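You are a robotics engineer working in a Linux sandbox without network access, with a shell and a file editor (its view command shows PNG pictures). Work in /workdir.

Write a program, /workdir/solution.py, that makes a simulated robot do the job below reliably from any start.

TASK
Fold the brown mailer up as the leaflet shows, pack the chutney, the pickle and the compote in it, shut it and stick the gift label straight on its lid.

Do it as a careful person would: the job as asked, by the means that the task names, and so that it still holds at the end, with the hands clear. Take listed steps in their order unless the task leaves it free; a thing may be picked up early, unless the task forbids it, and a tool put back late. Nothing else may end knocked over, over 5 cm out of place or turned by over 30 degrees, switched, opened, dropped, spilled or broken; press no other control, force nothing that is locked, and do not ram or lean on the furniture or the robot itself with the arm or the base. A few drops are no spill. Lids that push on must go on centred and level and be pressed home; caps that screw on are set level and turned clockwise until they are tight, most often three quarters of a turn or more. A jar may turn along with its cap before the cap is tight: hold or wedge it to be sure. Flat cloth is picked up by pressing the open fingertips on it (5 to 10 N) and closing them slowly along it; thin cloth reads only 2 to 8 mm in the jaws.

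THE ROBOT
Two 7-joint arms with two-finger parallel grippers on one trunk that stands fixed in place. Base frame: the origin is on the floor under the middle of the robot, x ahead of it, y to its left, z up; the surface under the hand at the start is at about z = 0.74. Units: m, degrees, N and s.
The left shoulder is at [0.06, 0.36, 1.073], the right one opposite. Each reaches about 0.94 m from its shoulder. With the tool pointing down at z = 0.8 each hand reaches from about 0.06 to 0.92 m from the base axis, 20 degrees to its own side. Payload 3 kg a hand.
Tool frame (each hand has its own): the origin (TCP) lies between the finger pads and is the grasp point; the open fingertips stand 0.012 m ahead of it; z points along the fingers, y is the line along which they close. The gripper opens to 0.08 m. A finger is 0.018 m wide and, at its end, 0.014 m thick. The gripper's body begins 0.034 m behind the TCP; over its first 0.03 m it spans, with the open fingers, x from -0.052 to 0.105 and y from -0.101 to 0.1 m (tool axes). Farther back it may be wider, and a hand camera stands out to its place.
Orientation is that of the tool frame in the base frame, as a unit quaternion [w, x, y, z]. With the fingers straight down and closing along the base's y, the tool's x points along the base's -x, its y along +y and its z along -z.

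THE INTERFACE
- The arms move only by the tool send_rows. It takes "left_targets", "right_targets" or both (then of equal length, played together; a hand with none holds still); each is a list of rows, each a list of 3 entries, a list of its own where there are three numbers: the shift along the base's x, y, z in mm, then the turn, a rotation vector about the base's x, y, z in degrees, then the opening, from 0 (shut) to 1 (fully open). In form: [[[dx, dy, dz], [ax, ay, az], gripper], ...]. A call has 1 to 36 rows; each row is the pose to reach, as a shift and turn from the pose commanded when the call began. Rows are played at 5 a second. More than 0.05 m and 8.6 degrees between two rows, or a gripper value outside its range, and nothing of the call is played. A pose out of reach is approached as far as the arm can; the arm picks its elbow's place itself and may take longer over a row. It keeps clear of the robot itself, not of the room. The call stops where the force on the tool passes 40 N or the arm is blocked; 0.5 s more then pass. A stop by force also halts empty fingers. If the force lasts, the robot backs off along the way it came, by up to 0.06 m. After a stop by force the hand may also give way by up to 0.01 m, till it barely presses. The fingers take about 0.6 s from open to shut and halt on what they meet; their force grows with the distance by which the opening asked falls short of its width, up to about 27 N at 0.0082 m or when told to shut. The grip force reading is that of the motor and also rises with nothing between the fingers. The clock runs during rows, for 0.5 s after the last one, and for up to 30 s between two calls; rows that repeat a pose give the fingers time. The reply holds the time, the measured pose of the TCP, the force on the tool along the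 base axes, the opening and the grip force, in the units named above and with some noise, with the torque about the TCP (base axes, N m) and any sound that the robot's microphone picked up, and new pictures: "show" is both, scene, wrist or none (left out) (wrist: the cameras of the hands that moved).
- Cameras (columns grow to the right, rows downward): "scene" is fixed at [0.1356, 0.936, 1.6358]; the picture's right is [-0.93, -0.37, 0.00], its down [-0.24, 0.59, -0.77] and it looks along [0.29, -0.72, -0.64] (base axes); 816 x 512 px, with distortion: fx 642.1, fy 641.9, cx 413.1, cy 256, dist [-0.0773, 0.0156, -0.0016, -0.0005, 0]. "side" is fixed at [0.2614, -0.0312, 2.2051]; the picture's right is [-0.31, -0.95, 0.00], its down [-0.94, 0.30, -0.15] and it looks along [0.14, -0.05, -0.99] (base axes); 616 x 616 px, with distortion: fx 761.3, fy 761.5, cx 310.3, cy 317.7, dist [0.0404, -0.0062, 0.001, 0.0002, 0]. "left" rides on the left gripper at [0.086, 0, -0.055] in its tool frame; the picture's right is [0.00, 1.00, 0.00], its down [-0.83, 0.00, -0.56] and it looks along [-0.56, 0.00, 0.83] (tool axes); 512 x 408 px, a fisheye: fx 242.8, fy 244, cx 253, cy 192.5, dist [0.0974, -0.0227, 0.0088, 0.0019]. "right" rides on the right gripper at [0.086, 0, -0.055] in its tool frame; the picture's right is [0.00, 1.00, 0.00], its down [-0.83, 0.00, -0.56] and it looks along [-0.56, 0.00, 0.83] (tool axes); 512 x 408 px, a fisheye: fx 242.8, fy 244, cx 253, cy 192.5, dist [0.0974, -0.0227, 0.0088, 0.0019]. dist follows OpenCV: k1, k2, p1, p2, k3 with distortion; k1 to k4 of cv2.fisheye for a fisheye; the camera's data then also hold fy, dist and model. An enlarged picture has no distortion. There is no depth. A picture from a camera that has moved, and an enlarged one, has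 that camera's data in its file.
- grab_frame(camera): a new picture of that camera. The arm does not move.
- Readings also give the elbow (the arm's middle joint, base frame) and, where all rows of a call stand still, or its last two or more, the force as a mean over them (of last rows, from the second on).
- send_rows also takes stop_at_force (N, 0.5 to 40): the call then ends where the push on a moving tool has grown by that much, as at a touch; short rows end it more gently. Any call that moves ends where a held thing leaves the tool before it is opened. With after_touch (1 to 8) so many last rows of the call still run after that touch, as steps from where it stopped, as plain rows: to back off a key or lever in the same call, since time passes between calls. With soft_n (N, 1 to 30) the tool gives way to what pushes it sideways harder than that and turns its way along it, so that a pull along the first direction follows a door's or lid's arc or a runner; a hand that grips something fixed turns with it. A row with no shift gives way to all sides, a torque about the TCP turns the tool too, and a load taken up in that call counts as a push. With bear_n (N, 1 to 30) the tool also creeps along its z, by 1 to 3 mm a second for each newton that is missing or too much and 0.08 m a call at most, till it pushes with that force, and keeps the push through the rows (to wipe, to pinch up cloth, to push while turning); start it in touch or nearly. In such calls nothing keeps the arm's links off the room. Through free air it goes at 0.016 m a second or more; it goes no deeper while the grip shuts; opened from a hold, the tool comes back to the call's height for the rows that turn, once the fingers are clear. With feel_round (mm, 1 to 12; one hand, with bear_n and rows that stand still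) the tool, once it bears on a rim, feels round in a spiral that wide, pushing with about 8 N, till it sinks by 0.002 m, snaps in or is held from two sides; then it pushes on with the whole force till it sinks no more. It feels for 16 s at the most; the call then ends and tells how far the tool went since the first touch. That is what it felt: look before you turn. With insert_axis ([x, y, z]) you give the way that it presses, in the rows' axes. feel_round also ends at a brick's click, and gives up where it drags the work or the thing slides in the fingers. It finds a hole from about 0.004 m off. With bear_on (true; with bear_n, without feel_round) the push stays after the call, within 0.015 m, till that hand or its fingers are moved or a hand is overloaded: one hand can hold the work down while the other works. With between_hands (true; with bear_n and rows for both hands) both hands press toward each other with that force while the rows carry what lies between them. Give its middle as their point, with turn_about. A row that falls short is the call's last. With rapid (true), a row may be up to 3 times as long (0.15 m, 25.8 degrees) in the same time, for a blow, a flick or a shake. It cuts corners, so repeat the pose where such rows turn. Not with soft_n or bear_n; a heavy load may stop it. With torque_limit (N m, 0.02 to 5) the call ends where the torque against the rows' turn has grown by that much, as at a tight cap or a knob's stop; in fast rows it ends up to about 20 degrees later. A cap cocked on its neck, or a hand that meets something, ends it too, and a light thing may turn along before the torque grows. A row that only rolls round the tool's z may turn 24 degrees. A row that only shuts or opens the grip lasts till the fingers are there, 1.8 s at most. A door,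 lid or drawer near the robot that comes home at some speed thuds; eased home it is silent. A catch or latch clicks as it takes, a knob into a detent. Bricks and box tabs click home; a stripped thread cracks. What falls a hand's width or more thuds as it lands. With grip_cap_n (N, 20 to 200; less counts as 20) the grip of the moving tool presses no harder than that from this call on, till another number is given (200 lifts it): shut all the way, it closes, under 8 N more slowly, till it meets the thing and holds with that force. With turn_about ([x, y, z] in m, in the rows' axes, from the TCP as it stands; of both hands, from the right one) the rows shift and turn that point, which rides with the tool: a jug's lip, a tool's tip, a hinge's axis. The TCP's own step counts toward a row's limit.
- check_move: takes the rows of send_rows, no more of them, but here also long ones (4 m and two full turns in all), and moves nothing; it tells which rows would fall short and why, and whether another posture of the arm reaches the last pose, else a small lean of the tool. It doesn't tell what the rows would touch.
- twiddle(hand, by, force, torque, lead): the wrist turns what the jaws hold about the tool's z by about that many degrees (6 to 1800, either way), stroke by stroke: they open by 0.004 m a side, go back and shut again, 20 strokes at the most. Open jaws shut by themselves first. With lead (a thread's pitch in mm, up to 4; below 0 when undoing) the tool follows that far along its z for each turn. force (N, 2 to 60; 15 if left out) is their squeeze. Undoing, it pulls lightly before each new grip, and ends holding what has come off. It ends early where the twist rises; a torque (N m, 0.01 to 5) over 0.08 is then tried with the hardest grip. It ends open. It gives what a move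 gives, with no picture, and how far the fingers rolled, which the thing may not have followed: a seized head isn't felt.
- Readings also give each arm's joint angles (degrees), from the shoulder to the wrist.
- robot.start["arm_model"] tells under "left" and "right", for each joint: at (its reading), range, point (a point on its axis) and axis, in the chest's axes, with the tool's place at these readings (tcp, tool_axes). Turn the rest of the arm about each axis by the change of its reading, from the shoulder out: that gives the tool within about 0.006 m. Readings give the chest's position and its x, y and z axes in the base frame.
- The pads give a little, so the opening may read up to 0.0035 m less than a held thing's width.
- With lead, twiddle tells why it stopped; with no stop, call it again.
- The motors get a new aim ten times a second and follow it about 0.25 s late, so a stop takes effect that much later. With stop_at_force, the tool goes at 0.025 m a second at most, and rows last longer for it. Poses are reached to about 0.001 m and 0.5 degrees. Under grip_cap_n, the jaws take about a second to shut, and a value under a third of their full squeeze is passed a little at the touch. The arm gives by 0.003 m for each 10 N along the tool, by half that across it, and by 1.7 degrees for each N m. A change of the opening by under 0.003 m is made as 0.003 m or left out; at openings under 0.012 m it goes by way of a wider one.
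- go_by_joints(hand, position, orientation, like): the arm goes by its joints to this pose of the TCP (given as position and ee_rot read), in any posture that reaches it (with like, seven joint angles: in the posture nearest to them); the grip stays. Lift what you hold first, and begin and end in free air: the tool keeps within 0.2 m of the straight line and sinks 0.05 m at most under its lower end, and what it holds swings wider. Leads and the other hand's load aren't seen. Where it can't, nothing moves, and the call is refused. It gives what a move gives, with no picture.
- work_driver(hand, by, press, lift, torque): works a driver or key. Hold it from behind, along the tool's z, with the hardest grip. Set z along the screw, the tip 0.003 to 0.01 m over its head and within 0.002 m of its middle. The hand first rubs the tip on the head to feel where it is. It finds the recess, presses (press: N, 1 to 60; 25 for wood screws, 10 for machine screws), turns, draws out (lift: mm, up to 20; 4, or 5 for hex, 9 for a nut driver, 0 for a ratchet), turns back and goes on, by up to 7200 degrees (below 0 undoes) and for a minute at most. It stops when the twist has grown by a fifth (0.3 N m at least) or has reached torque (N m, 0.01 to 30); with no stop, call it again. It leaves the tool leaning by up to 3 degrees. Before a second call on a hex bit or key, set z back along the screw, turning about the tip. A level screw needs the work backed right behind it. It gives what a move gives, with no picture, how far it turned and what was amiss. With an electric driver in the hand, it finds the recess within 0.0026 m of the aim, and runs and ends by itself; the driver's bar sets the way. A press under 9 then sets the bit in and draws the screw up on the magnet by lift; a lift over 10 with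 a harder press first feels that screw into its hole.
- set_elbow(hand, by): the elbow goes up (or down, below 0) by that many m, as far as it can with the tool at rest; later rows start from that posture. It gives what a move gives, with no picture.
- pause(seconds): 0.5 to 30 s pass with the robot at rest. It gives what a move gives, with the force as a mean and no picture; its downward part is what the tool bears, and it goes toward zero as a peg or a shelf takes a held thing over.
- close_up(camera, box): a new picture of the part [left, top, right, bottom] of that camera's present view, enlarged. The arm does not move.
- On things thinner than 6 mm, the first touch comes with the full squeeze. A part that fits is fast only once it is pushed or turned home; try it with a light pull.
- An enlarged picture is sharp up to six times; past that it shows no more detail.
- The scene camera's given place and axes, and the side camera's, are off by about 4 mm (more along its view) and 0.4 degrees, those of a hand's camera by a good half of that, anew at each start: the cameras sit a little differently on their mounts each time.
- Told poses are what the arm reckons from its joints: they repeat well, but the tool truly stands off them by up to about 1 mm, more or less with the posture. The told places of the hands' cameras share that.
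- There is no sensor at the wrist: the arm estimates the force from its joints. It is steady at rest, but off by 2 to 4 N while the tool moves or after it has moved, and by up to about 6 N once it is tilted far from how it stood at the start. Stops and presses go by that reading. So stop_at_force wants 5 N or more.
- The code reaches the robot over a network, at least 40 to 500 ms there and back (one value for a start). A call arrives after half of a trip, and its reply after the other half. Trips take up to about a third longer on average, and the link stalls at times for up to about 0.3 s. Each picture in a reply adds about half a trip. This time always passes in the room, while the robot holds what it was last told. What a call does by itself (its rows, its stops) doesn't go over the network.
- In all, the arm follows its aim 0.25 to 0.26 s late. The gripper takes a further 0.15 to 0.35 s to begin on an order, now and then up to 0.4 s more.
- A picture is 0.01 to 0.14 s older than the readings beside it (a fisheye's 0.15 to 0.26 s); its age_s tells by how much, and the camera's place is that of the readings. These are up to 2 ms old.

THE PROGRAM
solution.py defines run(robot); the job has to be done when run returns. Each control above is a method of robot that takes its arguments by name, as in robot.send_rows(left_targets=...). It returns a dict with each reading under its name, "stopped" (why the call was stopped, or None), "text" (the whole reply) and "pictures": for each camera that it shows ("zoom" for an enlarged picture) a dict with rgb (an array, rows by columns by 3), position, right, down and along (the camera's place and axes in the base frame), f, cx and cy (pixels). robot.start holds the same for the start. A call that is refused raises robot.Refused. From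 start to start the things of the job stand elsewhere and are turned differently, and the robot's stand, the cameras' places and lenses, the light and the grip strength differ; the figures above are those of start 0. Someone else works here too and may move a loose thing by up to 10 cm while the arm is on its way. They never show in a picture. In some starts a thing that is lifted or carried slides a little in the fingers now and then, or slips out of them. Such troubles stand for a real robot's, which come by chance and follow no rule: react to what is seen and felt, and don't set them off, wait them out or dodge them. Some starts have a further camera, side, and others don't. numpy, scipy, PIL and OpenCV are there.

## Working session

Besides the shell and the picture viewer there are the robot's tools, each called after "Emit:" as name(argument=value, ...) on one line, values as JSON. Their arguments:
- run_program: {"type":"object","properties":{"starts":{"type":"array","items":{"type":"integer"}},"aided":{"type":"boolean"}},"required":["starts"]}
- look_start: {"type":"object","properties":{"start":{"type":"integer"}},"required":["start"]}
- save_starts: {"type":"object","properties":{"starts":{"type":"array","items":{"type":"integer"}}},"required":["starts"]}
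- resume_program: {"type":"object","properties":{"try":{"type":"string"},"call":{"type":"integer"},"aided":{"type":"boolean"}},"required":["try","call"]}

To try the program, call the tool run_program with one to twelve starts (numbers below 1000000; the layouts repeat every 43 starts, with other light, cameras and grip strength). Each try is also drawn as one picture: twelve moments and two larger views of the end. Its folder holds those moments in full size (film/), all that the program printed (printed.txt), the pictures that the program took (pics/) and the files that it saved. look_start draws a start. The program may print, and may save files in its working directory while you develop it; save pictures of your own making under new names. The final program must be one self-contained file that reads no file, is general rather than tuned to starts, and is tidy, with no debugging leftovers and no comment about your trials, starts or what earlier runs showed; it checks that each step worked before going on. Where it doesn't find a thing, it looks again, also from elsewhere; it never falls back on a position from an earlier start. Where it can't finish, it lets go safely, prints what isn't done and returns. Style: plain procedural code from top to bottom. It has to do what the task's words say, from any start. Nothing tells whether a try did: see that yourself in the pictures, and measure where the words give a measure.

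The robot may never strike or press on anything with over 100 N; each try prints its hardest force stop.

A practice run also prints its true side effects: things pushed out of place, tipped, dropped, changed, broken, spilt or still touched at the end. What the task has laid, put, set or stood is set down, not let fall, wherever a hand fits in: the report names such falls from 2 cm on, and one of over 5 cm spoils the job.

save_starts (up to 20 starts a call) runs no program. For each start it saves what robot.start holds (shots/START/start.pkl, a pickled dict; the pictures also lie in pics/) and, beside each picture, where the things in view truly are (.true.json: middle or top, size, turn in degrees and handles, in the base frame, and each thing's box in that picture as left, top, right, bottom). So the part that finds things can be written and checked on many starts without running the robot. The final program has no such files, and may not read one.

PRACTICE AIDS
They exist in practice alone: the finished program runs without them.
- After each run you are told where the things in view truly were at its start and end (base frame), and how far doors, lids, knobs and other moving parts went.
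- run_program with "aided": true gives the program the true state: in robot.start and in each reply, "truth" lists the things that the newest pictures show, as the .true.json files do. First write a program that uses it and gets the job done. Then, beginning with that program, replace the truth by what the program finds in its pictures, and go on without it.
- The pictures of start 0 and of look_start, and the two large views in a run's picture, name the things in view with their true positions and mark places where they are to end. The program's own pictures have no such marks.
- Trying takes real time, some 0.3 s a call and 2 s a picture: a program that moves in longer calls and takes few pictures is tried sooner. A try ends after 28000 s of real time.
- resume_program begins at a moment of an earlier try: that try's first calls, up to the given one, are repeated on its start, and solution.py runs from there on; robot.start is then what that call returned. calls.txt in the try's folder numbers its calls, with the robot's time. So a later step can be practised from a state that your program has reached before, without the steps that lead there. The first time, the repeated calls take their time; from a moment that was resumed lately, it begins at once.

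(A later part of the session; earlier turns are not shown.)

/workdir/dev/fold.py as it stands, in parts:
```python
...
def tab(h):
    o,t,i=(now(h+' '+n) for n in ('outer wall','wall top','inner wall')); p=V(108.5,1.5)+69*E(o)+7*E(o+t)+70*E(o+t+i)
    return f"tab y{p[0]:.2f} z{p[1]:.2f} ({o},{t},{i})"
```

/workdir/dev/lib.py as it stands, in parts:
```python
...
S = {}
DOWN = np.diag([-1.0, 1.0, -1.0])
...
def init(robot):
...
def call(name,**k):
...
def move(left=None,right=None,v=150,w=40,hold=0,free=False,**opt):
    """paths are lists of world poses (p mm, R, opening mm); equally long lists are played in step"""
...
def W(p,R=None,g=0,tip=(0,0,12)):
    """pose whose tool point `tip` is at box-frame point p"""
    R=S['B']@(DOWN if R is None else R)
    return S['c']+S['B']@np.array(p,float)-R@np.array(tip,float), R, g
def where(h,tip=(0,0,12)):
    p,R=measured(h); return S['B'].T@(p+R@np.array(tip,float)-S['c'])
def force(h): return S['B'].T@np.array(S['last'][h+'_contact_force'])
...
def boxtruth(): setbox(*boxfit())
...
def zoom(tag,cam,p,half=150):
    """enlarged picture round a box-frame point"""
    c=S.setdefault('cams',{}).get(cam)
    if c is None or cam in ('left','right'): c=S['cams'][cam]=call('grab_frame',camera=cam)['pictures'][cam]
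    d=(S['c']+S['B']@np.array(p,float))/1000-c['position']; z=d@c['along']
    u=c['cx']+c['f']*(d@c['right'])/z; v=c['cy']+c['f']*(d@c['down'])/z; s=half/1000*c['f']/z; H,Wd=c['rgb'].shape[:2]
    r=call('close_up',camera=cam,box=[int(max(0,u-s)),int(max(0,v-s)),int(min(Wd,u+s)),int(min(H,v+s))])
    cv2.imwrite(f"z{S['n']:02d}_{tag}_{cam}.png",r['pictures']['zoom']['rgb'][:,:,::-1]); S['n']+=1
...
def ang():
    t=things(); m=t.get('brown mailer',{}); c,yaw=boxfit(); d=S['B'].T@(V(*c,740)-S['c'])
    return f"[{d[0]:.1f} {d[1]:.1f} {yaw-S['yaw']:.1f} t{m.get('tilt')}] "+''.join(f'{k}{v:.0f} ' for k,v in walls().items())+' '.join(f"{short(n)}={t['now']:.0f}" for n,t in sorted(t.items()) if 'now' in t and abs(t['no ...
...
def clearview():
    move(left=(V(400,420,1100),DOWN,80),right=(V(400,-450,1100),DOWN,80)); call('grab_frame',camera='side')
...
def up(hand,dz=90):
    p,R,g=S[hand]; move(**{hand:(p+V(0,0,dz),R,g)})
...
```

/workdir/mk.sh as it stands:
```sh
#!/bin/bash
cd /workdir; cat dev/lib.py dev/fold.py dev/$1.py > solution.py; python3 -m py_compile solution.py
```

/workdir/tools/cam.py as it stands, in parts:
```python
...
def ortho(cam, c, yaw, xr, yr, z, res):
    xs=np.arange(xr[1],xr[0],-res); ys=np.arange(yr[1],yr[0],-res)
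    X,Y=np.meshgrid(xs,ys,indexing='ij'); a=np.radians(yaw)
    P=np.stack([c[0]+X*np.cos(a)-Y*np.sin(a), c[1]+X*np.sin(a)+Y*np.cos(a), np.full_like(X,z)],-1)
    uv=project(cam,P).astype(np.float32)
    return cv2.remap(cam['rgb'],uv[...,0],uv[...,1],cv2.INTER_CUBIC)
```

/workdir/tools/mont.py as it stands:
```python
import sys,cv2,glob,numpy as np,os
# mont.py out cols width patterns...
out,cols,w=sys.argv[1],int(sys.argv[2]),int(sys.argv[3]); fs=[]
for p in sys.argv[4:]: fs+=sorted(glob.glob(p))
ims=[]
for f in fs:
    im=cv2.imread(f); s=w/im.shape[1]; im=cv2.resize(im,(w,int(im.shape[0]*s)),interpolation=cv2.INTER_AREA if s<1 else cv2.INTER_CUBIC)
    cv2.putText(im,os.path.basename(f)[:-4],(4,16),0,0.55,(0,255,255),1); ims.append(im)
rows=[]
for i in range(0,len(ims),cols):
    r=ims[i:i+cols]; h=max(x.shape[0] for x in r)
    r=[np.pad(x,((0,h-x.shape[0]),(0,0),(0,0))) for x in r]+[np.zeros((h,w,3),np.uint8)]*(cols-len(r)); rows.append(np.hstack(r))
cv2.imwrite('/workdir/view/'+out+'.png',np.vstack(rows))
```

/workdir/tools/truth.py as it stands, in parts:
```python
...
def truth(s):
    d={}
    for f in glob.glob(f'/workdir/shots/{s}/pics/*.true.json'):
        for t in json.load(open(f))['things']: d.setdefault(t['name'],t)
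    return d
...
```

```bash
cd /workdir; for r in 042 043 044 045 046 047; do echo == $r; grep -v '^left_\|^right_\|^chest\|^time' runs/${r}_start12/printed.txt | cut -c1-170; done; cat tools/cam.py; cat tools/truth.py
```

```text
== 042
resume match 0.48989794855659907
[0.0 0.0 0.0 t0] B91 F91 L90 liw=132 llw=-3 low=90 lwt=33 rbe=93 [ 1.7  1.3 18.8]
sq [0.8 0.6 3.2] [  1.2 105.   31.1] 0.0105 19.5 [0.0 0.0 0.0 t0] B91 F91 L90 liw=126 llw=-3 low=90 lwt=50 rbe=93
p [-3.7  2.9 19.8] [  0.8 104.7  28. ] 0.0117 4.3 [0.0 0.0 0.0 t0] B91 F91 L90 liw=111 low=90 lwt=66 rbe=93
10 [-3.7  3.5 26.8] [  0.8 104.8  27.6] 0.012 5.0 [0.0 0.0 0.0 t0] B91 F91 L90 liw=107 low=90 lwt=69 rbe=93
10 [-2.8  2.6 32.4] [  0.8 104.8  27.6] 0.012 4.6 [0.0 0.0 0.0 t0] B91 F91 L90 liw=107 low=90 lwt=70 rbe=93
10 [-1.4  1.1 34.1] [  0.8 104.8  27.6] 0.012 4.6 [0.0 0.0 0.0 t0] B91 F91 L90 liw=107 low=90 lwt=70 rbe=93
10 [-1.8  2.1 37.3] [  0.8 104.8  27.5] 0.012 5.3 [0.0 0.0 0.0 t0] B91 F91 L90 liw=107 low=90 lwt=70 rbe=93
12 [-1.5  3.  36.4] [  0.3 105.2  27.4] 0.0111 2.1 [0.0 0.0 0.0 t0] B91 F91 L90 liw=108 low=90 lwt=70 rbe=93
12 [-1.6  3.2 36.2] [  0.3 105.2  27.4] 0.0111 2.5 [0.0 0.0 0.0 t0] B91 F91 L90 liw=108 low=90 lwt=70 rbe=93
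9 [-0.7 -0.9 36.3] [  0.4 105.3  27.4] 0.0108 8.8 [0.0 0.0 0.0 t0] B91 F91 L90 liw=108 low=90 lwt=70 rbe=93
9 [-0.7 -0.9 36.3] [  0.4 105.3  27.4] 0.0108 8.6 [0.0 0.0 0.0 t0] B91 F91 L90 liw=108 low=90 lwt=70 rbe=93
9 [ 1.2 -0.  33.4] [  0.4 105.3  27.4] 0.0108 8.8 [0.0 0.0 0.0 t0] B91 F91 L90 liw=108 low=90 lwt=70 rbe=93
open [-0.2 0.0 -0.1 t0] B91 F91 L90 liw=102 low=90 lwt=59 rbe=93
end [-0.2 0.4 -0.2 t0] B91 F91 L90 liw=92 low=87 lwt=48 rbe=93
== 043
resume match 0.48989794855659907
[0.0 0.0 0.0 t0] B91 F91 L90 liw=132 llw=-3 low=90 lwt=33 rbe=93 [ 1.7  1.3 18.8]
sq [0.9 0.5 3.5] [  1.2 105.   31.2] 0.0105 19.5 [0.0 0.0 0.0 t0] B91 F91 L90 liw=126 llw=-3 low=90 lwt=50 rbe=93
p [-3.6  3.9 19.2] [  1.2 105.3  28.9] 0.0099 10.9 [0.0 0.0 0.0 t0] B91 F91 L90 liw=122 llw=-2 low=90 lwt=55 rbe=93
7 [-2.   5.1 26.8] [  1.3 105.4  28.7] 0.0099 10.3 [0.0 0.0 0.0 t0] B91 F91 L90 liw=121 llw=-2 low=90 lwt=57 rbe=93
7 [-2.4  2.5 31.4] [  1.3 105.6  28.6] 0.0096 10.3 [0.0 0.0 0.0 t0] B91 F91 L90 liw=120 llw=-2 low=90 lwt=58 rbe=93
7 [-1.2  1.3 36.1] [  1.3 105.6  28.5] 0.0096 10.2 [0.0 0.0 0.0 t0] B91 F91 L90 liw=120 llw=-2 low=90 lwt=59 rbe=93
7 [-1.1  1.2 36.2] [  1.3 105.6  28.5] 0.0096 9.9 [0.0 0.0 0.0 t0] B91 F91 L90 liw=119 llw=-2 low=90 lwt=59 rbe=93
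0 [-0.7  2.3 36. ] [  1.3 105.8  28.4] 0.009 29.9 [0.0 0.0 0.0 t0] B91 F91 L90 liw=119 llw=-2 low=90 lwt=60 rbe=93
  STOP stopped in row 3 (left hand): the force on the tool passed its limit at 40 N (the readings
9 [0.2 0.8 2.6] [  1.3 106.1  27.9] 0.0096 1.9 [0.2 0.4 0.1 t0] B91 F90 L89 liw=113 low=90 lwt=66 rfe=88
open [0.2 0.4 0.1 t0] B91 F90 L89 liw=106 low=89 lwt=52 rfe=88
end [0.2 1.4 0.0 t0] B90 F89 L89 liw=77 lwt=35 rfe=87
== 044
resume match 0.48989794855659907
[0.0 0.0 0.0 t0] B91 F91 L90 liw=132 llw=-3 low=90 lwt=33 rbe=93 [ 1.7  1.3 18.8]
sq [1.8 0.4 3.2] [  1.1 105.   31.1] 0.0105 19.1 [0.0 0.0 0.0 t0] B91 F91 L90 liw=126 llw=-3 low=90 lwt=50 rbe=93
p [-2.   2.7 14.1] [  0.5 105.6  28.9] 0.0093 20.5 [0.0 0.0 0.0 t0] B91 F91 L90 liw=124 llw=-2 low=90 lwt=54 rbe=93
o [-1.5  0.   1.2] [  0.7 105.1  29.3] 0.0201 0.5 [0.0 0.0 0.0 t0] B91 F91 L90 liw=120 llw=-2 low=90 lwt=50 rbe=93
t [-3.3  0.5 12.4] [  1.1 109.3  29.1] 0.0204 0.6 [0.0 0.0 0.0 t0] B91 F91 L90 liw=122 llw=-2 low=90 lwt=54 rbe=93
0 [-1.7 -1.1 16.4] [  1.  109.1  28.9] 0.0201 0.0 [0.0 0.0 0.0 t0] B91 F91 L90 liw=120 llw=-2 low=90 lwt=56 rbe=93
0 [-0.4 -0.2 19.4] [  1.  108.6  27.9] 0.0201 0.5 [0.0 0.0 0.0 t0] B91 F91 L90 liw=108 low=90 lwt=68 rbe=93
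0 [-3.9  2.5 25.7] [  1.1 108.7  27.8] 0.0201 0.2 [0.0 0.0 0.0 t0] B91 F91 L90 liw=107 low=90 lwt=69 rbe=93
0 [-1.1  3.  30.4] [  1.1 108.7  27.8] 0.0201 0.2 [0.0 0.0 0.0 t0] B91 F91 L90 liw=107 low=90 lwt=69 rbe=93
1 [-1.7  2.4 32.8] [  1.1 109.1  27.8] 0.0207 2.2 [0.0 0.0 0.0 t0] B91 F91 L90 liw=107 low=90 lwt=70 rbe=93
1 [-1.4  1.7 33.8] [  0.9 109.6  28.2] 0.021 3.1 [0.0 0.0 0.0 t0] B91 F91 L90 liw=107 low=90 lwt=70 rbe=93
open [0.0 0.0 0.0 t0] B91 F91 L90 liw=106 low=89 lwt=58 rbe=93
end [-0.1 1.1 -0.2 t0] B91 F90 L90 liw=90 llw=-2 low=85 lwt=44 rbe=93 rfe=88
== 045
resume match 0.48989794855659907
[0.0 0.0 0.0 t0] B91 F91 L90 liw=132 llw=-3 low=90 lwt=33 rbe=93 [ 1.7  1.3 18.8]
sq [-0.4 -3.2  6. ] [  0.8 102.8  30.7] 0.0204 1.8 [0.0 0.0 0.0 t0] B91 F91 L90 liw=131 llw=-2 low=90 lwt=35 rbe=93
p [-2.6 -2.3 20. ] [  0.8 102.8  30.2] 0.0204 2.0 [0.0 0.0 0.0 t0] B91 F91 L90 liw=130 llw=-3 low=90 lwt=37 rbe=93
6 [-1.2 -4.4 21.7] [  1.  106.6  29.6] 0.0204 2.3 [0.0 0.0 0.0 t0] B91 F91 L90 liw=125 llw=-3 low=90 lwt=47 rbe=93
2 [-2.5 -4.3 24.3] [  0.7 107.8  28.8] 0.0201 0.1 [0.1 0.2 -0.0 t0] B91 F91 L90 liw=120 llw=-2 low=90 lwt=55 rbe=93
2 [ 1.1 -6.  22.5] [  0.8 109.   28.5] 0.0201 0.3 [0.1 0.2 -0.0 t0] B91 F91 L90 liw=114 llw=-2 low=90 lwt=62 rbe=93
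2 [-2.1 -7.5 24.2] [  1.2 110.5  28.1] 0.0201 0.7 [0.1 0.5 -0.0 t0] B91 F91 L90 liw=110 low=90 lwt=69 rbe=93
2 [-0.3 -8.4 23.1] [  0.8 111.5  28.4] 0.021 4.0 [0.1 0.5 -0.0 t0] B91 F91 L90 liw=110 low=90 lwt=69 rbe=93
-2 [-1.4 -5.8 30.9] [  1.2 110.5  27.9] 0.0198 0.2 [0.1 0.5 -0.0 t0] B91 F91 L90 liw=110 low=90 lwt=69 rbe=93
-2 [ 0.2 -4.7 32.9] [  1.1 108.9  27.6] 0.0198 0.0 [0.1 0.5 -0.0 t0] B91 F91 L90 liw=109 low=90 lwt=70 rbe=93
0 [-0.4 -4.2 35.9] [  1.  108.7  27.6] 0.0198 0.1 [0.1 0.5 -0.0 t0] B91 F91 L90 liw=109 low=90 lwt=70 rbe=93
open [-0.1 0.5 -0.1 t0] B91 F91 L90 liw=106 low=89 lwt=58 rbe=93 rfe=88
end [-0.1 1.1 -0.2 t0] B92 F90 L91 liw=77 low=52 lwt=39 rfe=88
== 046
resume match 0.48989794855659907
[0.0 0.0 0.0 t0] B91 F91 L90 liw=132 llw=-3 low=90 lwt=33 rbe=93 [ 1.7  1.3 18.8]
[1.2 0.2 2.4] [-0.1 1.1 -0.2 t0] B91 F91 L90 liw=128 llw=-2 low=90 lwt=40 rfe=88
sq [ 0.3 -1.1  5.7] [  0.8 104.2  30.3] 0.0204 1.6 [0.1 2.1 -0.2 t0] B90 F90 L89 liw=130 low=90 lwt=36 rfe=86
p [-2.4  0.4 20.6] [  1.  103.4  29.7] 0.0201 0.5 [0.1 2.1 -0.2 t0] B89 F89 L89 liw=124 low=90 lwt=42 rfe=86
6 [-1.2 -3.3 18.1] [  0.9 107.4  27.9] 0.0201 0.6 [0.1 2.1 -0.2 t0] B89 F89 L88 liw=107 low=90 lwt=65 rfe=86
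2 [-1.8 -2.1 23.9] [  1.1 108.7  27.6] 0.0198 0.0 [0.1 2.1 -0.2 t0] B89 F89 L88 liw=102 low=90 lwt=72 rbe=88 rfe=86
2 [-3.2 -3.1 25.3] [  1.1 109.7  27.7] 0.021 3.8 [0.1 2.1 -0.2 t0] B89 F89 L88 liw=103 low=90 lwt=71 rbe=88 rfe=86
2 [ 0.4 -5.2 25.3] [  0.9 110.3  27.5] 0.0213 4.7 [0.1 2.6 -0.3 t0] B88 F89 L88 liw=104 low=90 lwt=71 rbe=88 rfe=86 riw=27
-2 [-1.7 -3.8 29.5] [  1.  109.6  27.4] 0.0198 0.2 [0.1 2.6 -0.3 t0] B88 F89 L88 liw=104 low=90 lwt=71 rbe=87 rfe=85 riw=27
0 [ 0.6 -2.9 34.6] [  1.  109.5  27.4] 0.0198 0.4 [0.2 2.8 -0.3 t0] B88 F89 L88 liw=104 low=90 lwt=71 rbe=87 rfe=85 riw=27
0 [ 1.2 -2.8 34.4] [  1.  109.5  27.4] 0.0198 0.6 [0.2 2.8 -0.3 t0] B88 F89 L88 liw=104 low=90 lwt=71 rbe=87 rfe=85 riw=27
open [0.3 3.0 -0.2 t0] B88 F89 L87 liw=104 low=89 lwt=58 rbe=86 rfe=85
end [0.2 7.5 -0.2 t1] B87 F88 L86 lbe=88 liw=77 low=52 lwt=38 rbe=80 rfe=80
== 047
resume match 0.48989794855659907
[0.0 0.0 0.0 t0] B91 F91 L90 liw=132 llw=-3 low=90 lwt=33 rbe=93 [ 1.7  1.3 18.8]
[1.5 0.1 2.2] [0.0 1.0 -0.1 t0] B91 F91 L90 liw=128 low=90 lwt=40 rfe=88
sq [-1.4 -1.4  5.5] [  0.5 103.9  30.1] 0.0201 1.0 [0.2 2.8 -0.2 t0] B90 F90 L89 li tab y86.06 z8.51 (90.4,35.2,129.6)
p [-2.7  0.8 16. ] [  0.6 103.7  30. ] 0.0201 0.5 [0.2 2.8 -0.2 t0] B89 F89 L89 li tab y86.01 z8.38 (90.3,37.1,127.8)
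6 [-1.8 -2.  15.2] [  0.8 107.6  29.5] 0.0201 1.8 [0.2 2.8 -0.2 t0] B89 F89 L89 li tab y91.89 z6.37 (90.4,44.4,126.0)
2 [-1.3 -2.5 14.6] [  0.8 109.3  29.4] 0.0201 1.3 [0.2 2.8 -0.2 t0] B89 F89 L89 li tab y94.13 z5.68 (90.4,48.0,124.5)
2 [-0.3 -5.4 14.1] [  0.9 110.7  29.3] 0.0204 1.3 [0.3 3.0 -0.2 t0] B89 F89 L88 li tab y96.08 z5.16 (90.4,51.0,123.3)
2 [-1.5 -4.5 15.5] [  0.9 112.   29. ] 0.0201 1.0 [0.3 3.0 -0.2 t0] B89 F89 L88 li tab y98.59 z4.56 (90.4,55.1,121.5)
2 [-2.  -2.3 14.6] [  0.9 113.6  28.7] 0.0201 0.9 [0.3 3.0 -0.2 t0] B89 F89 L88 li tab y100.78 z4.08 (90.4,58.9,119.7)
0 [ 0.7 -4.  17.8] [  0.8 113.6  27.9] 0.0201 0.3 [0.3 3.0 -0.2 t0] B89 F89 L88 li tab y100.53 z3.11 (90.0,68.2,110.6)
0 [-1.1 -1.6 26.4] [  0.8 113.3  27.8] 0.0198 0.4 [0.3 3.0 -0.2 t0] B89 F89 L88 li tab y100.49 z3.00 (89.9,69.3,109.5)
-2 [-0.7 -1.6 29.2] [  0.8 111.9  27.7] 0.0198 0.0 [0.2 3.2 -0.3 t0] B89 F89 L88 li tab y100.48 z2.97 (89.9,69.6,109.2)
0 [ 0.2  0.7 31.8] [  0.8 111.8  27.7] 0.0198 0.0 [0.2 3.2 -0.3 t0] B89 F89 L88 li tab y100.47 z2.96 (89.9,69.7,109.1)
-2 [ 0.1  1.  33.5] [  0.9 110.1  27.5] 0.0198 0.1 [0.2 3.2 -0.3 t0] B89 F89 L88 li tab y100.47 z2.96 (89.9,69.7,109.1)
open [0.5 4.0 -0.2 t0] B88 F89 L87 liw=106 low=89 lwt=56 rbe=85 rfe=84
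end [-0.2 5.5 -0.2 t0] B87 F88 L87 lbe=88 liw=77 low=52 lwt=37 rbe=82 rfe=83
import numpy as np, cv2
def project(cam, pts):
    pts=np.asarray(pts,float); d=pts-np.asarray(cam['position'])
    x=d@np.asarray(cam['right']); y=d@np.asarray(cam['down']); z=d@np.asarray(cam['along'])
    k=cam.get('dist'); fy=cam.get('fy',cam['f'])
    if cam.get('model')=='fisheye':
        r=np.hypot(x,y); t=np.arctan2(r,z); t2=t*t
        s=t*(1+t2*(k[0]+t2*(k[1]+t2*(k[2]+t2*k[3]))))/np.maximum(r,1e-9)
        u,v=x*s,y*s
    else:
        u,v=x/z,y/z
        if k is not None:
            r2=u*u+v*v; g=1+r2*(k[0]+r2*(k[1]+r2*k[4]))
            u,v=u*g+2*k[2]*u*v+k[3]*(r2+2*u*u), v*g+k[2]*(r2+2*v*v)+2*k[3]*u*v
    return np.stack([cam['cx']+cam['f']*u, cam['cy']+fy*v],-1)
def ortho(cam, c, yaw, xr, yr, z, res):
    xs=np.arange(xr[1],xr[0],-res); ys=np.arange(yr[1],yr[0],-res)
    X,Y=np.meshgrid(xs,ys,indexing='ij'); a=np.radians(yaw)
    P=np.stack([c[0]+X*np.cos(a)-Y*np.sin(a), c[1]+X*np.sin(a)+Y*np.cos(a), np.full_like(X,z)],-1)
    uv=project(cam,P).astype(np.float32)
    return cv2.remap(cam['rgb'],uv[...,0],uv[...,1],cv2.INTER_CUBIC)
import json,glob,pickle
def truth(s):
    d={}
    for f in glob.glob(f'/workdir/shots/{s}/pics/*.true.json'):
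        for t in json.load(open(f))['things']: d.setdefault(t['name'],t)
    return d
def start(s): return pickle.load(open(f'/workdir/shots/{s}/start.pkl','rb'))
```

```bash
cd /workdir; cat > dev/e21.py <<'EOF'
def run(robot):
    init(robot); call('grab_frame',camera='side'); boxtruth(); print(ang(),force('right'))
    h='left'; sg=1
    def rep(t): print(t,force(h),where(h),S['last'][h+'_opening'],S['last'][h+'_grasp_force'],ang()[:32],tab(h))
    def ty(): return float(tab(h).split()[1][1:])
    for i,(y,z,g) in enumerate(((108,35,22),(120,35,46),(120,23,46),(120,22,21.5))):
        r=move(**{h:W((0,y,z),DOWN,g)},v=40,hold=2); rep((y,z,g))
    for z in (21,20,19.5,19,18.5,18,17,16,15,14,13):
        y+=np.clip((101.5-ty())*1.2,-1,1)
        r=move(**{h:W((0,y,z),DOWN,g)},v=40,hold=1); rep((round(y,1),z,g))
        if r['stopped'] or force(h)[2]>35: break
    zoom('b','right',(0,100,10),50)
    p,R,_=S[h]; move(**{h:W((0,115,35),DOWN,50)},hold=3); print('open',ang()); up(h); print('end',ang())
EOF
./mk.sh e21
```

```text
(no output)
```

Emit:
resume_program(try="040_start12", call=102, aided=true)

```text
start 12: the program ran to its end; ended at 243 s after 20 calls; force stops 0; side effects: jam box right front ear is still touched; jam box right back ear is still touched; picture: runs/054_start12/film.png
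truly, at the start (base frame, m): brown mailer middle [0.461, -0.05, 0.741], turned -81.0 degrees; chutney middle [0.749, 0.117, 0.762], turned -11.0 degrees; brown mailer inside top [0.465, -0.05, 0.743], turned -81.0 degrees; pickle middle [0.563, 0.342, 0.762], turned -173.0 degrees; compote middle [0.644, 0.242, 0.762], turned -111.0 degrees; gift label middle [0.583, -0.459, 0.815], turned -76.0 degrees; brown mailer left inner wall middle [0.426, 0.165, 0.742], turned to 0.0 degrees (shut 90.0, open 0.0); brown mailer left back ear middle [0.538, 0.099, 0.742], turned to 0.0 degrees (shut 90.0, open 0.0); brown mailer left wall top middle [0.432, 0.128, 0.742], turned to 0.0 degrees (shut 90.0, open 0.0); brown mailer left outer wall middle [0.438, 0.091, 0.742], turned to 0.0 degrees (shut 90.0, open 0.0); brown mailer right wall top middle [0.491, -0.229, 0.742], turned to 0.0 degrees (shut 90.0, open 0.0); brown mailer right outer wall middle [0.485, -0.191, 0.742], turned to 0.0 degrees (shut 90.0, open 0.0); brown mailer right inner wall middle [0.497, -0.265, 0.742], turned to 0.0 degrees (shut 90.0, open 0.0); brown mailer left lid wing middle [0.64, 0.104, 0.742], turned to 0.0 degrees (shut 90.0, open 0.0); brown mailer right front ear middle [0.385, -0.2, 0.741], turned to 0.0 degrees (shut 90.0, open 0.0); brown mailer right back ear middle [0.582, -0.167, 0.742], turned to 0.0 degrees (shut 90.0, open 0.0)
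truly, at the end (base frame, m): brown mailer middle [0.459, -0.049, 0.742], turned -78.0 degrees; chutney middle [0.749, 0.118, 0.762], turned -11.0 degrees; brown mailer inside top [0.462, -0.048, 0.743], turned -78.0 degrees; pickle middle [0.563, 0.342, 0.762], turned -173.0 degrees; compote middle [0.644, 0.242, 0.762], turned -111.0 degrees; gift label middle [0.583, -0.459, 0.815], turned -76.0 degrees; brown mailer right back ear middle [0.514, -0.145, 0.774], turned to 88.4 degrees (shut 90.0, open 0.0); brown mailer right front ear middle [0.444, -0.161, 0.775], turned to 85.3 degrees (shut 90.0, open 0.0); brown mailer left lid wing middle [0.496, 0.085, 0.877], turned to -1.5 degrees (shut 90.0, open 0.0); brown mailer left inner wall middle [0.435, 0.067, 0.81], turned to 77.5 degrees (shut 90.0, open 0.0); brown mailer right outer wall middle [0.487, -0.189, 0.742], turned to 0.7 degrees (shut 90.0, open 0.0); brown mailer right lid wing middle [0.545, -0.156, 0.876], turned to -0.9 degrees (shut 90.0, open 0.0); brown mailer left wall top middle [0.428, 0.1, 0.799], turned to 38.4 degrees (shut 90.0, open 0.0); brown mailer right wall top middle [0.495, -0.226, 0.742], turned to 0.5 degrees (shut 90.0, open 0.0); brown mailer left back ear middle [0.472, 0.062, 0.774], turned to 89.4 degrees (shut 90.0, open 0.0); brown mailer left front ear middle [0.402, 0.047, 0.775], turned to 89.6 degrees (shut 90.0, open 0.0)
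truly, parts that move: brown mailer left inner wall turns from 90 (shut) to 0 (open) degrees: 0 at the start, 0 to 133.3 on the way, 77.5 at the end; brown mailer left back ear turns from 90 (shut) to 0 (open) degrees: 0 at the start, 0 to 89.6 on the way, 89.4 at the end; brown mailer left wall top turns from 90 (shut) to 0 (open) degrees: 0 at the start, 0 to 71 on the way, 38.4 at the end; brown mailer left outer wall turns from 90 (shut) to 0 (open) degrees: 0 at the start, 0 to 90.5 on the way, 88.8 at the end; brown mailer right wall top turns from 90 (shut) to 0 (open) degrees: 0 at the start, 0 to 0.5 on the way, 0.5 at the end; brown mailer right outer wall turns from 90 (shut) to 0 (open) degrees: 0 at the start, 0 to 0.7 on the way, 0.7 at the end; brown mailer right inner wall turns from 90 (shut) to 0 (open) degrees: 0 at the start, 0 to 0 on the way, 0 at the end; brown mailer left lid wing turns from 90 (shut) to 0 (open) degrees: 0 at the start, -2.6 to 0 on the way, -1.5 at the end
resume match 0.48989794855659907
[0.0 0.0 0.0 t0] B91 F91 L90 liw=132 llw=-3 low=90 lwt=33 rbe=93 [ 1.7  1.3 18.8]
(108, 35, 22) [ 0.  -6.5 -1.5] [  0.2 105.9  35.2] 0.0231 3.9 [-0.5 2.1 0.1 t0] B91 F91 L90 li tab y86.57 z8.49 (90.5,33.6,131.5)
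(120, 35, 46) [-0.3 -7.2 -2.2] [  0.  117.5  35.3] 0.0471 3.8 [-0.4 3.1 0.0 t0] B91 F91 L90 li tab y83.86 z9.68 (90.5,29.1,133.3)
(120, 23, 46) [-2.1 -3.3 16.6] [  0.5 117.4  30. ] 0.0462 1.3 [-0.4 3.1 0.0 t0] B91 F91 L90 li tab y86.11 z8.55 (90.4,34.7,130.1)
(120, 22, 21.5) [-2.7 -8.2 14.1] [  0.5 115.1  28.9] 0.0228 5.5 [-0.4 3.1 0.0 t0] B91 F91 L90 li tab y100.76 z4.43 (90.5,55.4,123.0)
(np.float64(120.9), 21, 21.5) [-1.4 -9.6 16.7] [  0.5 115.2  28.7] 0.0225 3.6 [-0.4 3.1 0.0 t0] B91 F91 L90 li tab y101.34 z4.19 (90.4,57.8,121.2)
(np.float64(121.1), 20, 21.5) [ -3.2 -10.8  19.5] [  0.5 115.2  28.6] 0.0222 2.9 [-0.6 3.2 -0.1 t0] B91 F91 L90 l tab y101.61 z4.04 (90.4,59.2,120.1)
(np.float64(120.9), 19.5, 21.5) [ -3.1 -10.8  19.3] [  0.5 115.2  28.5] 0.0222 2.7 [-0.6 3.2 -0.1 t0] B91 F91 L90 l tab y101.92 z3.94 (90.3,60.3,119.3)
(np.float64(120.4), 19, 21.5) [-1.6 -9.3 19.6] [  0.5 115.2  28.4] 0.0219 2.4 [-0.6 3.2 -0.1 t0] B91 F91 L90 l tab y101.98 z3.83 (90.3,61.3,118.4)
(np.float64(119.9), 18.5, 21.5) [-4.2 -6.8 21.6] [  0.8 115.1  27.8] 0.0216 1.5 [-0.6 3.2 -0.1 t0] B91 F91 L90 l tab y101.90 z3.16 (90.1,67.6,112.3)
(np.float64(119.4), 18, 21.5) [-3.  -4.3 23. ] [  0.8 115.1  27.7] 0.0216 1.5 [-0.6 3.2 -0.1 t0] B91 F91 L90 l tab y101.75 z3.08 (90.0,68.4,111.4)
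(np.float64(119.1), 17, 21.5) [-3.5 -3.5 25.8] [  0.8 115.   27.6] 0.0216 1.0 [-0.6 3.2 -0.1 t0] B91 F91 L90 l tab y101.48 z3.01 (90.0,69.0,110.6)
(np.float64(119.1), 16, 21.5) [-3.4 -3.4 25.6] [  0.8 115.   27.5] 0.0219 1.6 [-0.6 3.2 -0.1 t0] B91 F91 L90 l tab y101.45 z2.95 (89.9,69.6,110.0)
(np.float64(119.2), 15, 21.5) [-3.8 -2.5 28.4] [  0.8 114.8  27.5] 0.0219 1.9 [-0.6 3.2 -0.1 t0] B91 F91 L90 l tab y101.19 z2.90 (89.9,70.1,109.3)
(np.float64(119.5), 14, 21.5) [-5.8 -3.  31.3] [  0.9 114.8  27.4] 0.0219 1.5 [-0.6 3.2 -0.1 t0] B91 F91 L90 l tab y101.04 z2.84 (89.9,70.6,108.7)
(np.float64(120.1), 13, 21.5) [-4.1 -4.5 33.1] [  0.9 114.8  27.4] 0.0219 1.3 [-0.6 3.2 -0.1 t0] B91 F91 L90 l tab y100.91 z2.81 (89.9,70.9,108.3)
open [-1.2 3.8 0.2 t0] B91 F91 L90 liw=105 low=89 lwt=54 rfe=86
end [-0.9 3.6 0.2 t0] B92 F90 L91 liw=78 lwt=38 rbe=88 rfe=85
```

View /workdir/runs/054_start12/z00_b_right.png

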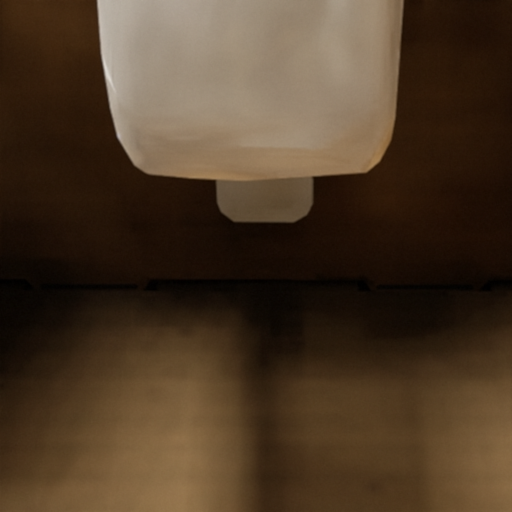

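```bash
cd /workdir; python3 - <<'EOF'
import sys; sys.path.insert(0,'tools')
from truth import *
t=truth(12)
for k,v in t.items():
    if 'mailer' in k and ('left' in k or k=='brown mailer' or 'inside' in k): print(k,{a:b for a,b in v.items() if a not in('name','box')})
EOF
ls runs | head -20; ls runs/001*/pics | head -30
```

```text
brown mailer {'centre': [0.461, -0.05, 0.741], 'size': [0.216, 0.133, 0.003], 'yaw': -81.0, 'tilt': 0, 'foot_top_z': [0.74, 0.743]}
brown mailer inside {'top': [0.465, -0.05, 0.743], 'size': [0.172, 0.106], 'yaw': -81.0}
brown mailer left inner wall {'centre': [0.426, 0.165, 0.742], 'handles': [[0.422, 0.191, 0.742]], 'moves': 'turns', 'axis': [0.99, 0.16, 0.0], 'pivot': [0.431, 0.131, 0.742], 'now': 0.0, 'shut_open': [90.0, 0.0]}
brown mailer left back ear {'centre': [0.538, 0.099, 0.742], 'handles': [[0.53, 0.123, 0.742]], 'moves': 'turns', 'axis': [0.99, 0.16, 0.0], 'pivot': [0.545, 0.07, 0.742], 'now': 0.0, 'shut_open': [90.0, 0.0]}
brown mailer left wall top {'centre': [0.432, 0.128, 0.742], 'moves': 'turns', 'axis': [0.99, 0.16, 0.0], 'pivot': [0.433, 0.125, 0.742], 'now': 0.0, 'shut_open': [90.0, 0.0]}
brown mailer left outer wall {'centre': [0.438, 0.091, 0.742], 'moves': 'turns', 'axis': [0.99, 0.16, 0.0], 'pivot': [0.444, 0.057, 0.741], 'now': 0.0, 'shut_open': [90.0, 0.0]}
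brown mailer left lid wing {'centre': [0.64, 0.104, 0.742], 'handles': [[0.65, 0.132, 0.742]], 'moves': 'turns', 'axis': [0.99, 0.16, 0.0], 'pivot': [0.642, 0.078, 0.741], 'now': 0.0, 'shut_open': [90.0, 0.0]}
004_start12
005_start27
006_start27
007_start27
008_start27
009_start27
010_start27
011_start27
012_start27
013_start27
014_start27
015_start27
016_start27
017_start27
017_start3
017_start8
018_start3
019_start10
020_start12
021_start12ls: cannot access 'runs/001*/pics': No such file or directory
```

```bash
cd /workdir; python3 - <<'EOF'
import cv2,numpy as np,json,glob,sys
sys.path.insert(0,'tools')
from cam import project
im=cv2.imread('runs/054_start12/z00_b_right.png').astype(float)
c=im[240:330]; c=np.clip((c/45)**0.7*255,0,255).astype(np.uint8)
c=cv2.resize(c,None,fx=3,fy=3,interpolation=cv2.INTER_CUBIC)
j=json.load(open(sorted(glob.glob('runs/054_start12/pics/*zoom.json'))[-1])); print({k:v for k,v in j.items()})
cv2.imwrite('view/m.png',c)
EOF
ls runs/004_start12/pics runs/004_start12 | head -60
```

```text
{'position': [0.4913, -0.1904, 0.909], 'right': [0.9822, 0.1872, 0.0122], 'down': [0.1428, -0.7035, -0.6962], 'along': [-0.1217, 0.6856, -0.7177], 'f': 1373.4, 'cx': 298.0, 'cy': 576.6, 'age_s': 0.167}
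runs/004_start12:
blank.pkl
blank.png
calls.txt
feeder.pkl
feeder.png
film
film.png
leaflet.pkl
leaflet.png
leaflet1.pkl
leaflet1.png
leaflet2.pkl
leaflet2.png
leaflet3.pkl
leaflet3.png
leaflet4.pkl
leaflet4.png
pics
printed.txt
scene.pkl
scene.png
solution.py

runs/004_start12/pics:
000_left.json
000_left.png
000_right.json
000_right.png
000_scene.json
000_scene.png
000_side.json
000_side.png
001_left.json
001_left.png
001_right.json
001_right.png
001_scene.json
001_scene.png
002_zoom.json
002_zoom.png
003_zoom.json
003_zoom.png
004_zoom.json
004_zoom.png
005_zoom.json
005_zoom.png
006_zoom.json
006_zoom.png
007_zoom.json
007_zoom.png
008_zoom.json
008_zoom.png
009_scene.json
009_scene.png
```

View /workdir/view/m.png

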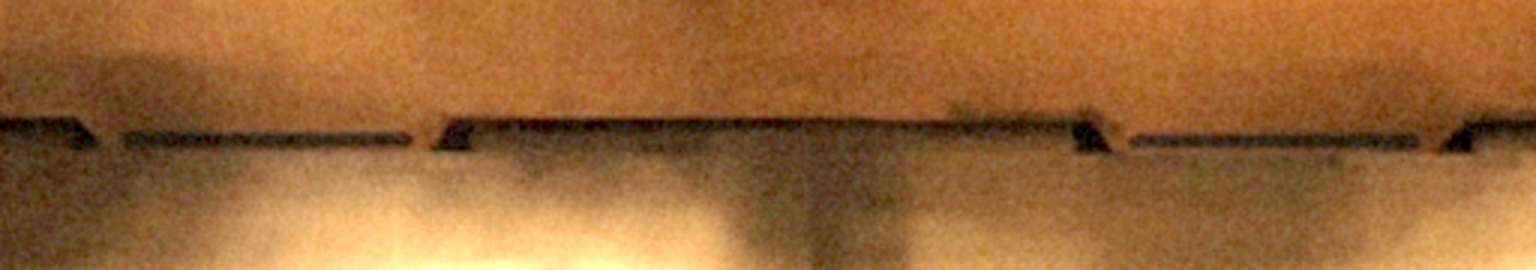

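```bash
cd /workdir; cat > dev/e22.py <<'EOF'
def run(robot):
    init(robot); clearview(); boxtruth()
    move(left=W((40,150,70),DOWN,80))
    zoom('tab','left',(35,250,2),28); zoom('slot','left',(35,102,2),28); zoom('all','left',(20,170,2),110)
    move(left=W((-20,215,30),DOWN,80))
    zoom('tab','left',(-35,250,2),25)
    move(left=W((-20,70,30),DOWN,80))
    zoom('slot','left',(-35,102,2),25)
EOF
./mk.sh e22
```

```text
(no output)
```

Emit:
run_program(starts=[12], aided=true)

```text
start 12: the program ran to its end; ended at 12 s after 15 calls; force stops 0; side effects: none; picture: runs/055_start12/film.png
truly, at the start (base frame, m): brown mailer middle [0.461, -0.05, 0.741], turned -81.0 degrees; chutney middle [0.749, 0.117, 0.762], turned -11.0 degrees; brown mailer inside top [0.465, -0.05, 0.743], turned -81.0 degrees; pickle middle [0.563, 0.342, 0.762], turned -173.0 degrees; compote middle [0.644, 0.242, 0.762], turned -111.0 degrees; gift label middle [0.583, -0.459, 0.815], turned -76.0 degrees; brown mailer left inner wall middle [0.426, 0.165, 0.742], turned to 0.0 degrees (shut 90.0, open 0.0); brown mailer left back ear middle [0.538, 0.099, 0.742], turned to 0.0 degrees (shut 90.0, open 0.0); brown mailer left wall top middle [0.432, 0.128, 0.742], turned to 0.0 degrees (shut 90.0, open 0.0); brown mailer left outer wall middle [0.438, 0.091, 0.742], turned to 0.0 degrees (shut 90.0, open 0.0); brown mailer right wall top middle [0.491, -0.229, 0.742], turned to 0.0 degrees (shut 90.0, open 0.0); brown mailer right outer wall middle [0.485, -0.191, 0.742], turned to 0.0 degrees (shut 90.0, open 0.0); brown mailer right inner wall middle [0.497, -0.265, 0.742], turned to 0.0 degrees (shut 90.0, open 0.0); brown mailer left lid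 wing middle [0.64, 0.104, 0.742], turned to 0.0 degrees (shut 90.0, open 0.0); brown mailer right front ear middle [0.385, -0.2, 0.741], turned to 0.0 degrees (shut 90.0, open 0.0); brown mailer right back ear middle [0.582, -0.167, 0.742], turned to 0.0 degrees (shut 90.0, open 0.0)
truly, at the end (base frame, m): brown mailer middle [0.461, -0.05, 0.741], turned -81.0 degrees; chutney middle [0.749, 0.117, 0.762], turned -11.0 degrees; brown mailer inside top [0.465, -0.05, 0.743], turned -81.0 degrees; pickle middle [0.563, 0.342, 0.762], turned -173.0 degrees; compote middle [0.644, 0.242, 0.762], turned -111.0 degrees; gift label middle [0.583, -0.459, 0.815], turned -76.0 degrees; brown mailer left outer wall middle [0.438, 0.091, 0.742], turned to 0.0 degrees (shut 90.0, open 0.0); brown mailer left front ear middle [0.341, 0.067, 0.741], turned to 0.0 degrees (shut 90.0, open 0.0); brown mailer front wall middle [0.362, -0.067, 0.741], turned to 0.0 degrees (shut 90.0, open 0.0); brown mailer left wall top middle [0.432, 0.128, 0.742], turned to 0.0 degrees (shut 90.0, open 0.0); brown mailer left back ear middle [0.538, 0.099, 0.742], turned to 0.0 degrees (shut 90.0, open 0.0); brown mailer back wall middle [0.561, -0.034, 0.742], turned to 0.0 degrees (shut 90.0, open 0.0); brown mailer left inner wall middle [0.426, 0.165, 0.742], turned to 0.0 degrees (shut 90.0, open 0.0); brown mailer right outer wall middle [0.485, -0.191, 0.742], turned to 0.0 degrees (shut 90.0, open 0.0); brown mailer right front ear middle [0.385, -0.2, 0.741], turned to 0.0 degrees (shut 90.0, open 0.0); brown mailer left lid wing middle [0.64, 0.104, 0.742], turned to 0.0 degrees (shut 90.0, open 0.0)
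truly, parts that move: brown mailer left inner wall turns from 90 (shut) to 0 (open) degrees: 0 at the start, 0 to 0 on the way, 0 at the end; brown mailer left back ear turns from 90 (shut) to 0 (open) degrees: 0 at the start, 0 to 0 on the way, 0 at the end; brown mailer left wall top turns from 90 (shut) to 0 (open) degrees: 0 at the start, 0 to 0 on the way, 0 at the end; brown mailer left outer wall turns from 90 (shut) to 0 (open) degrees: 0 at the start, 0 to 0 on the way, 0 at the end; brown mailer right wall top turns from 90 (shut) to 0 (open) degrees: 0 at the start, 0 to 0 on the way, 0 at the end; brown mailer right outer wall turns from 90 (shut) to 0 (open) degrees: 0 at the start, 0 to 0 on the way, 0 at the end; brown mailer right inner wall turns from 90 (shut) to 0 (open) degrees: 0 at the start, 0 to 0 on the way, 0 at the end; brown mailer left lid wing turns from 90 (shut) to 0 (open) degrees: 0 at the start, 0 to 0 on the way, 0 at the end
```

```bash
cd /workdir; python3 tools/mont.py m 3 512 'runs/055_start12/z*.png'
```

```text
(no output)
```

View /workdir/view/m.png

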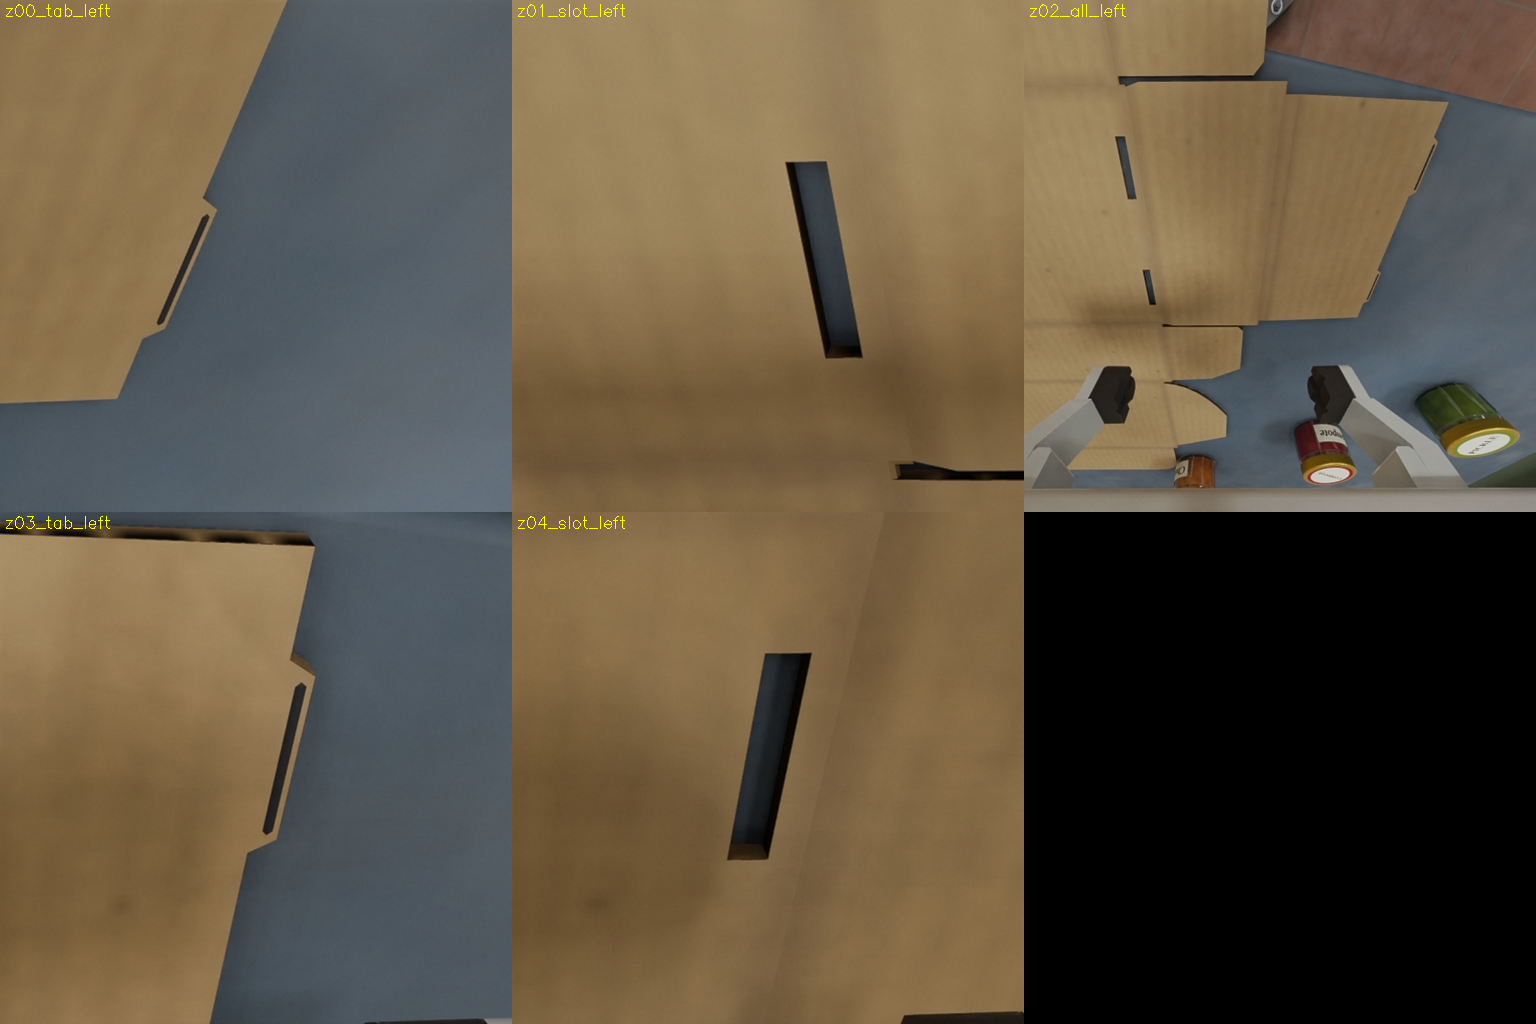

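```bash
cd /workdir; python3 - <<'EOF'
import cv2,numpy as np,json,glob,sys
sys.path.insert(0,'tools')
from cam import *
st=[json.loads(l) for l in open('runs/055_start12/state.jsonl')][-1]; c=np.array(st['c'])/1000; yaw=st['yaw']; print(c,yaw)
fs=sorted(glob.glob('runs/055_start12/pics/*zoom.json')); out=[]
for f,(x,y) in zip([fs[0],fs[1],fs[3],fs[4]],[(35,250),(35,102),(-35,250),(-35,102)]):
    cam=json.load(open(f)); cam['rgb']=cv2.imread(f[:-4]+'png')
    o=ortho(cam,c,yaw,((x-22)/1e3,(x+22)/1e3),((y-10)/1e3,(y+10)/1e3),0.743,0.00005)
    for k in range(-10,11):
        u=int((10-k)*20); cv2.line(o,(u,0),(u,14 if k%5 else 40),(0,255,255),1)
        if k%5==0: cv2.putText(o,str(y+k),(u-15,56),0,0.5,(0,255,255),1)
    for k in range(-20,21,5):
        v=int((22-k)*20); cv2.line(o,(0,v),(14,v),(0,255,255),1); cv2.putText(o,str(x+k),(16,v+5),0,0.5,(0,255,255),1)
    out.append(o[:880,:400])
cv2.imwrite('view/m.png',np.hstack(out))
EOF
```

```text
[ 0.46106929 -0.05016133  0.74      ] 9.373738439889934
```

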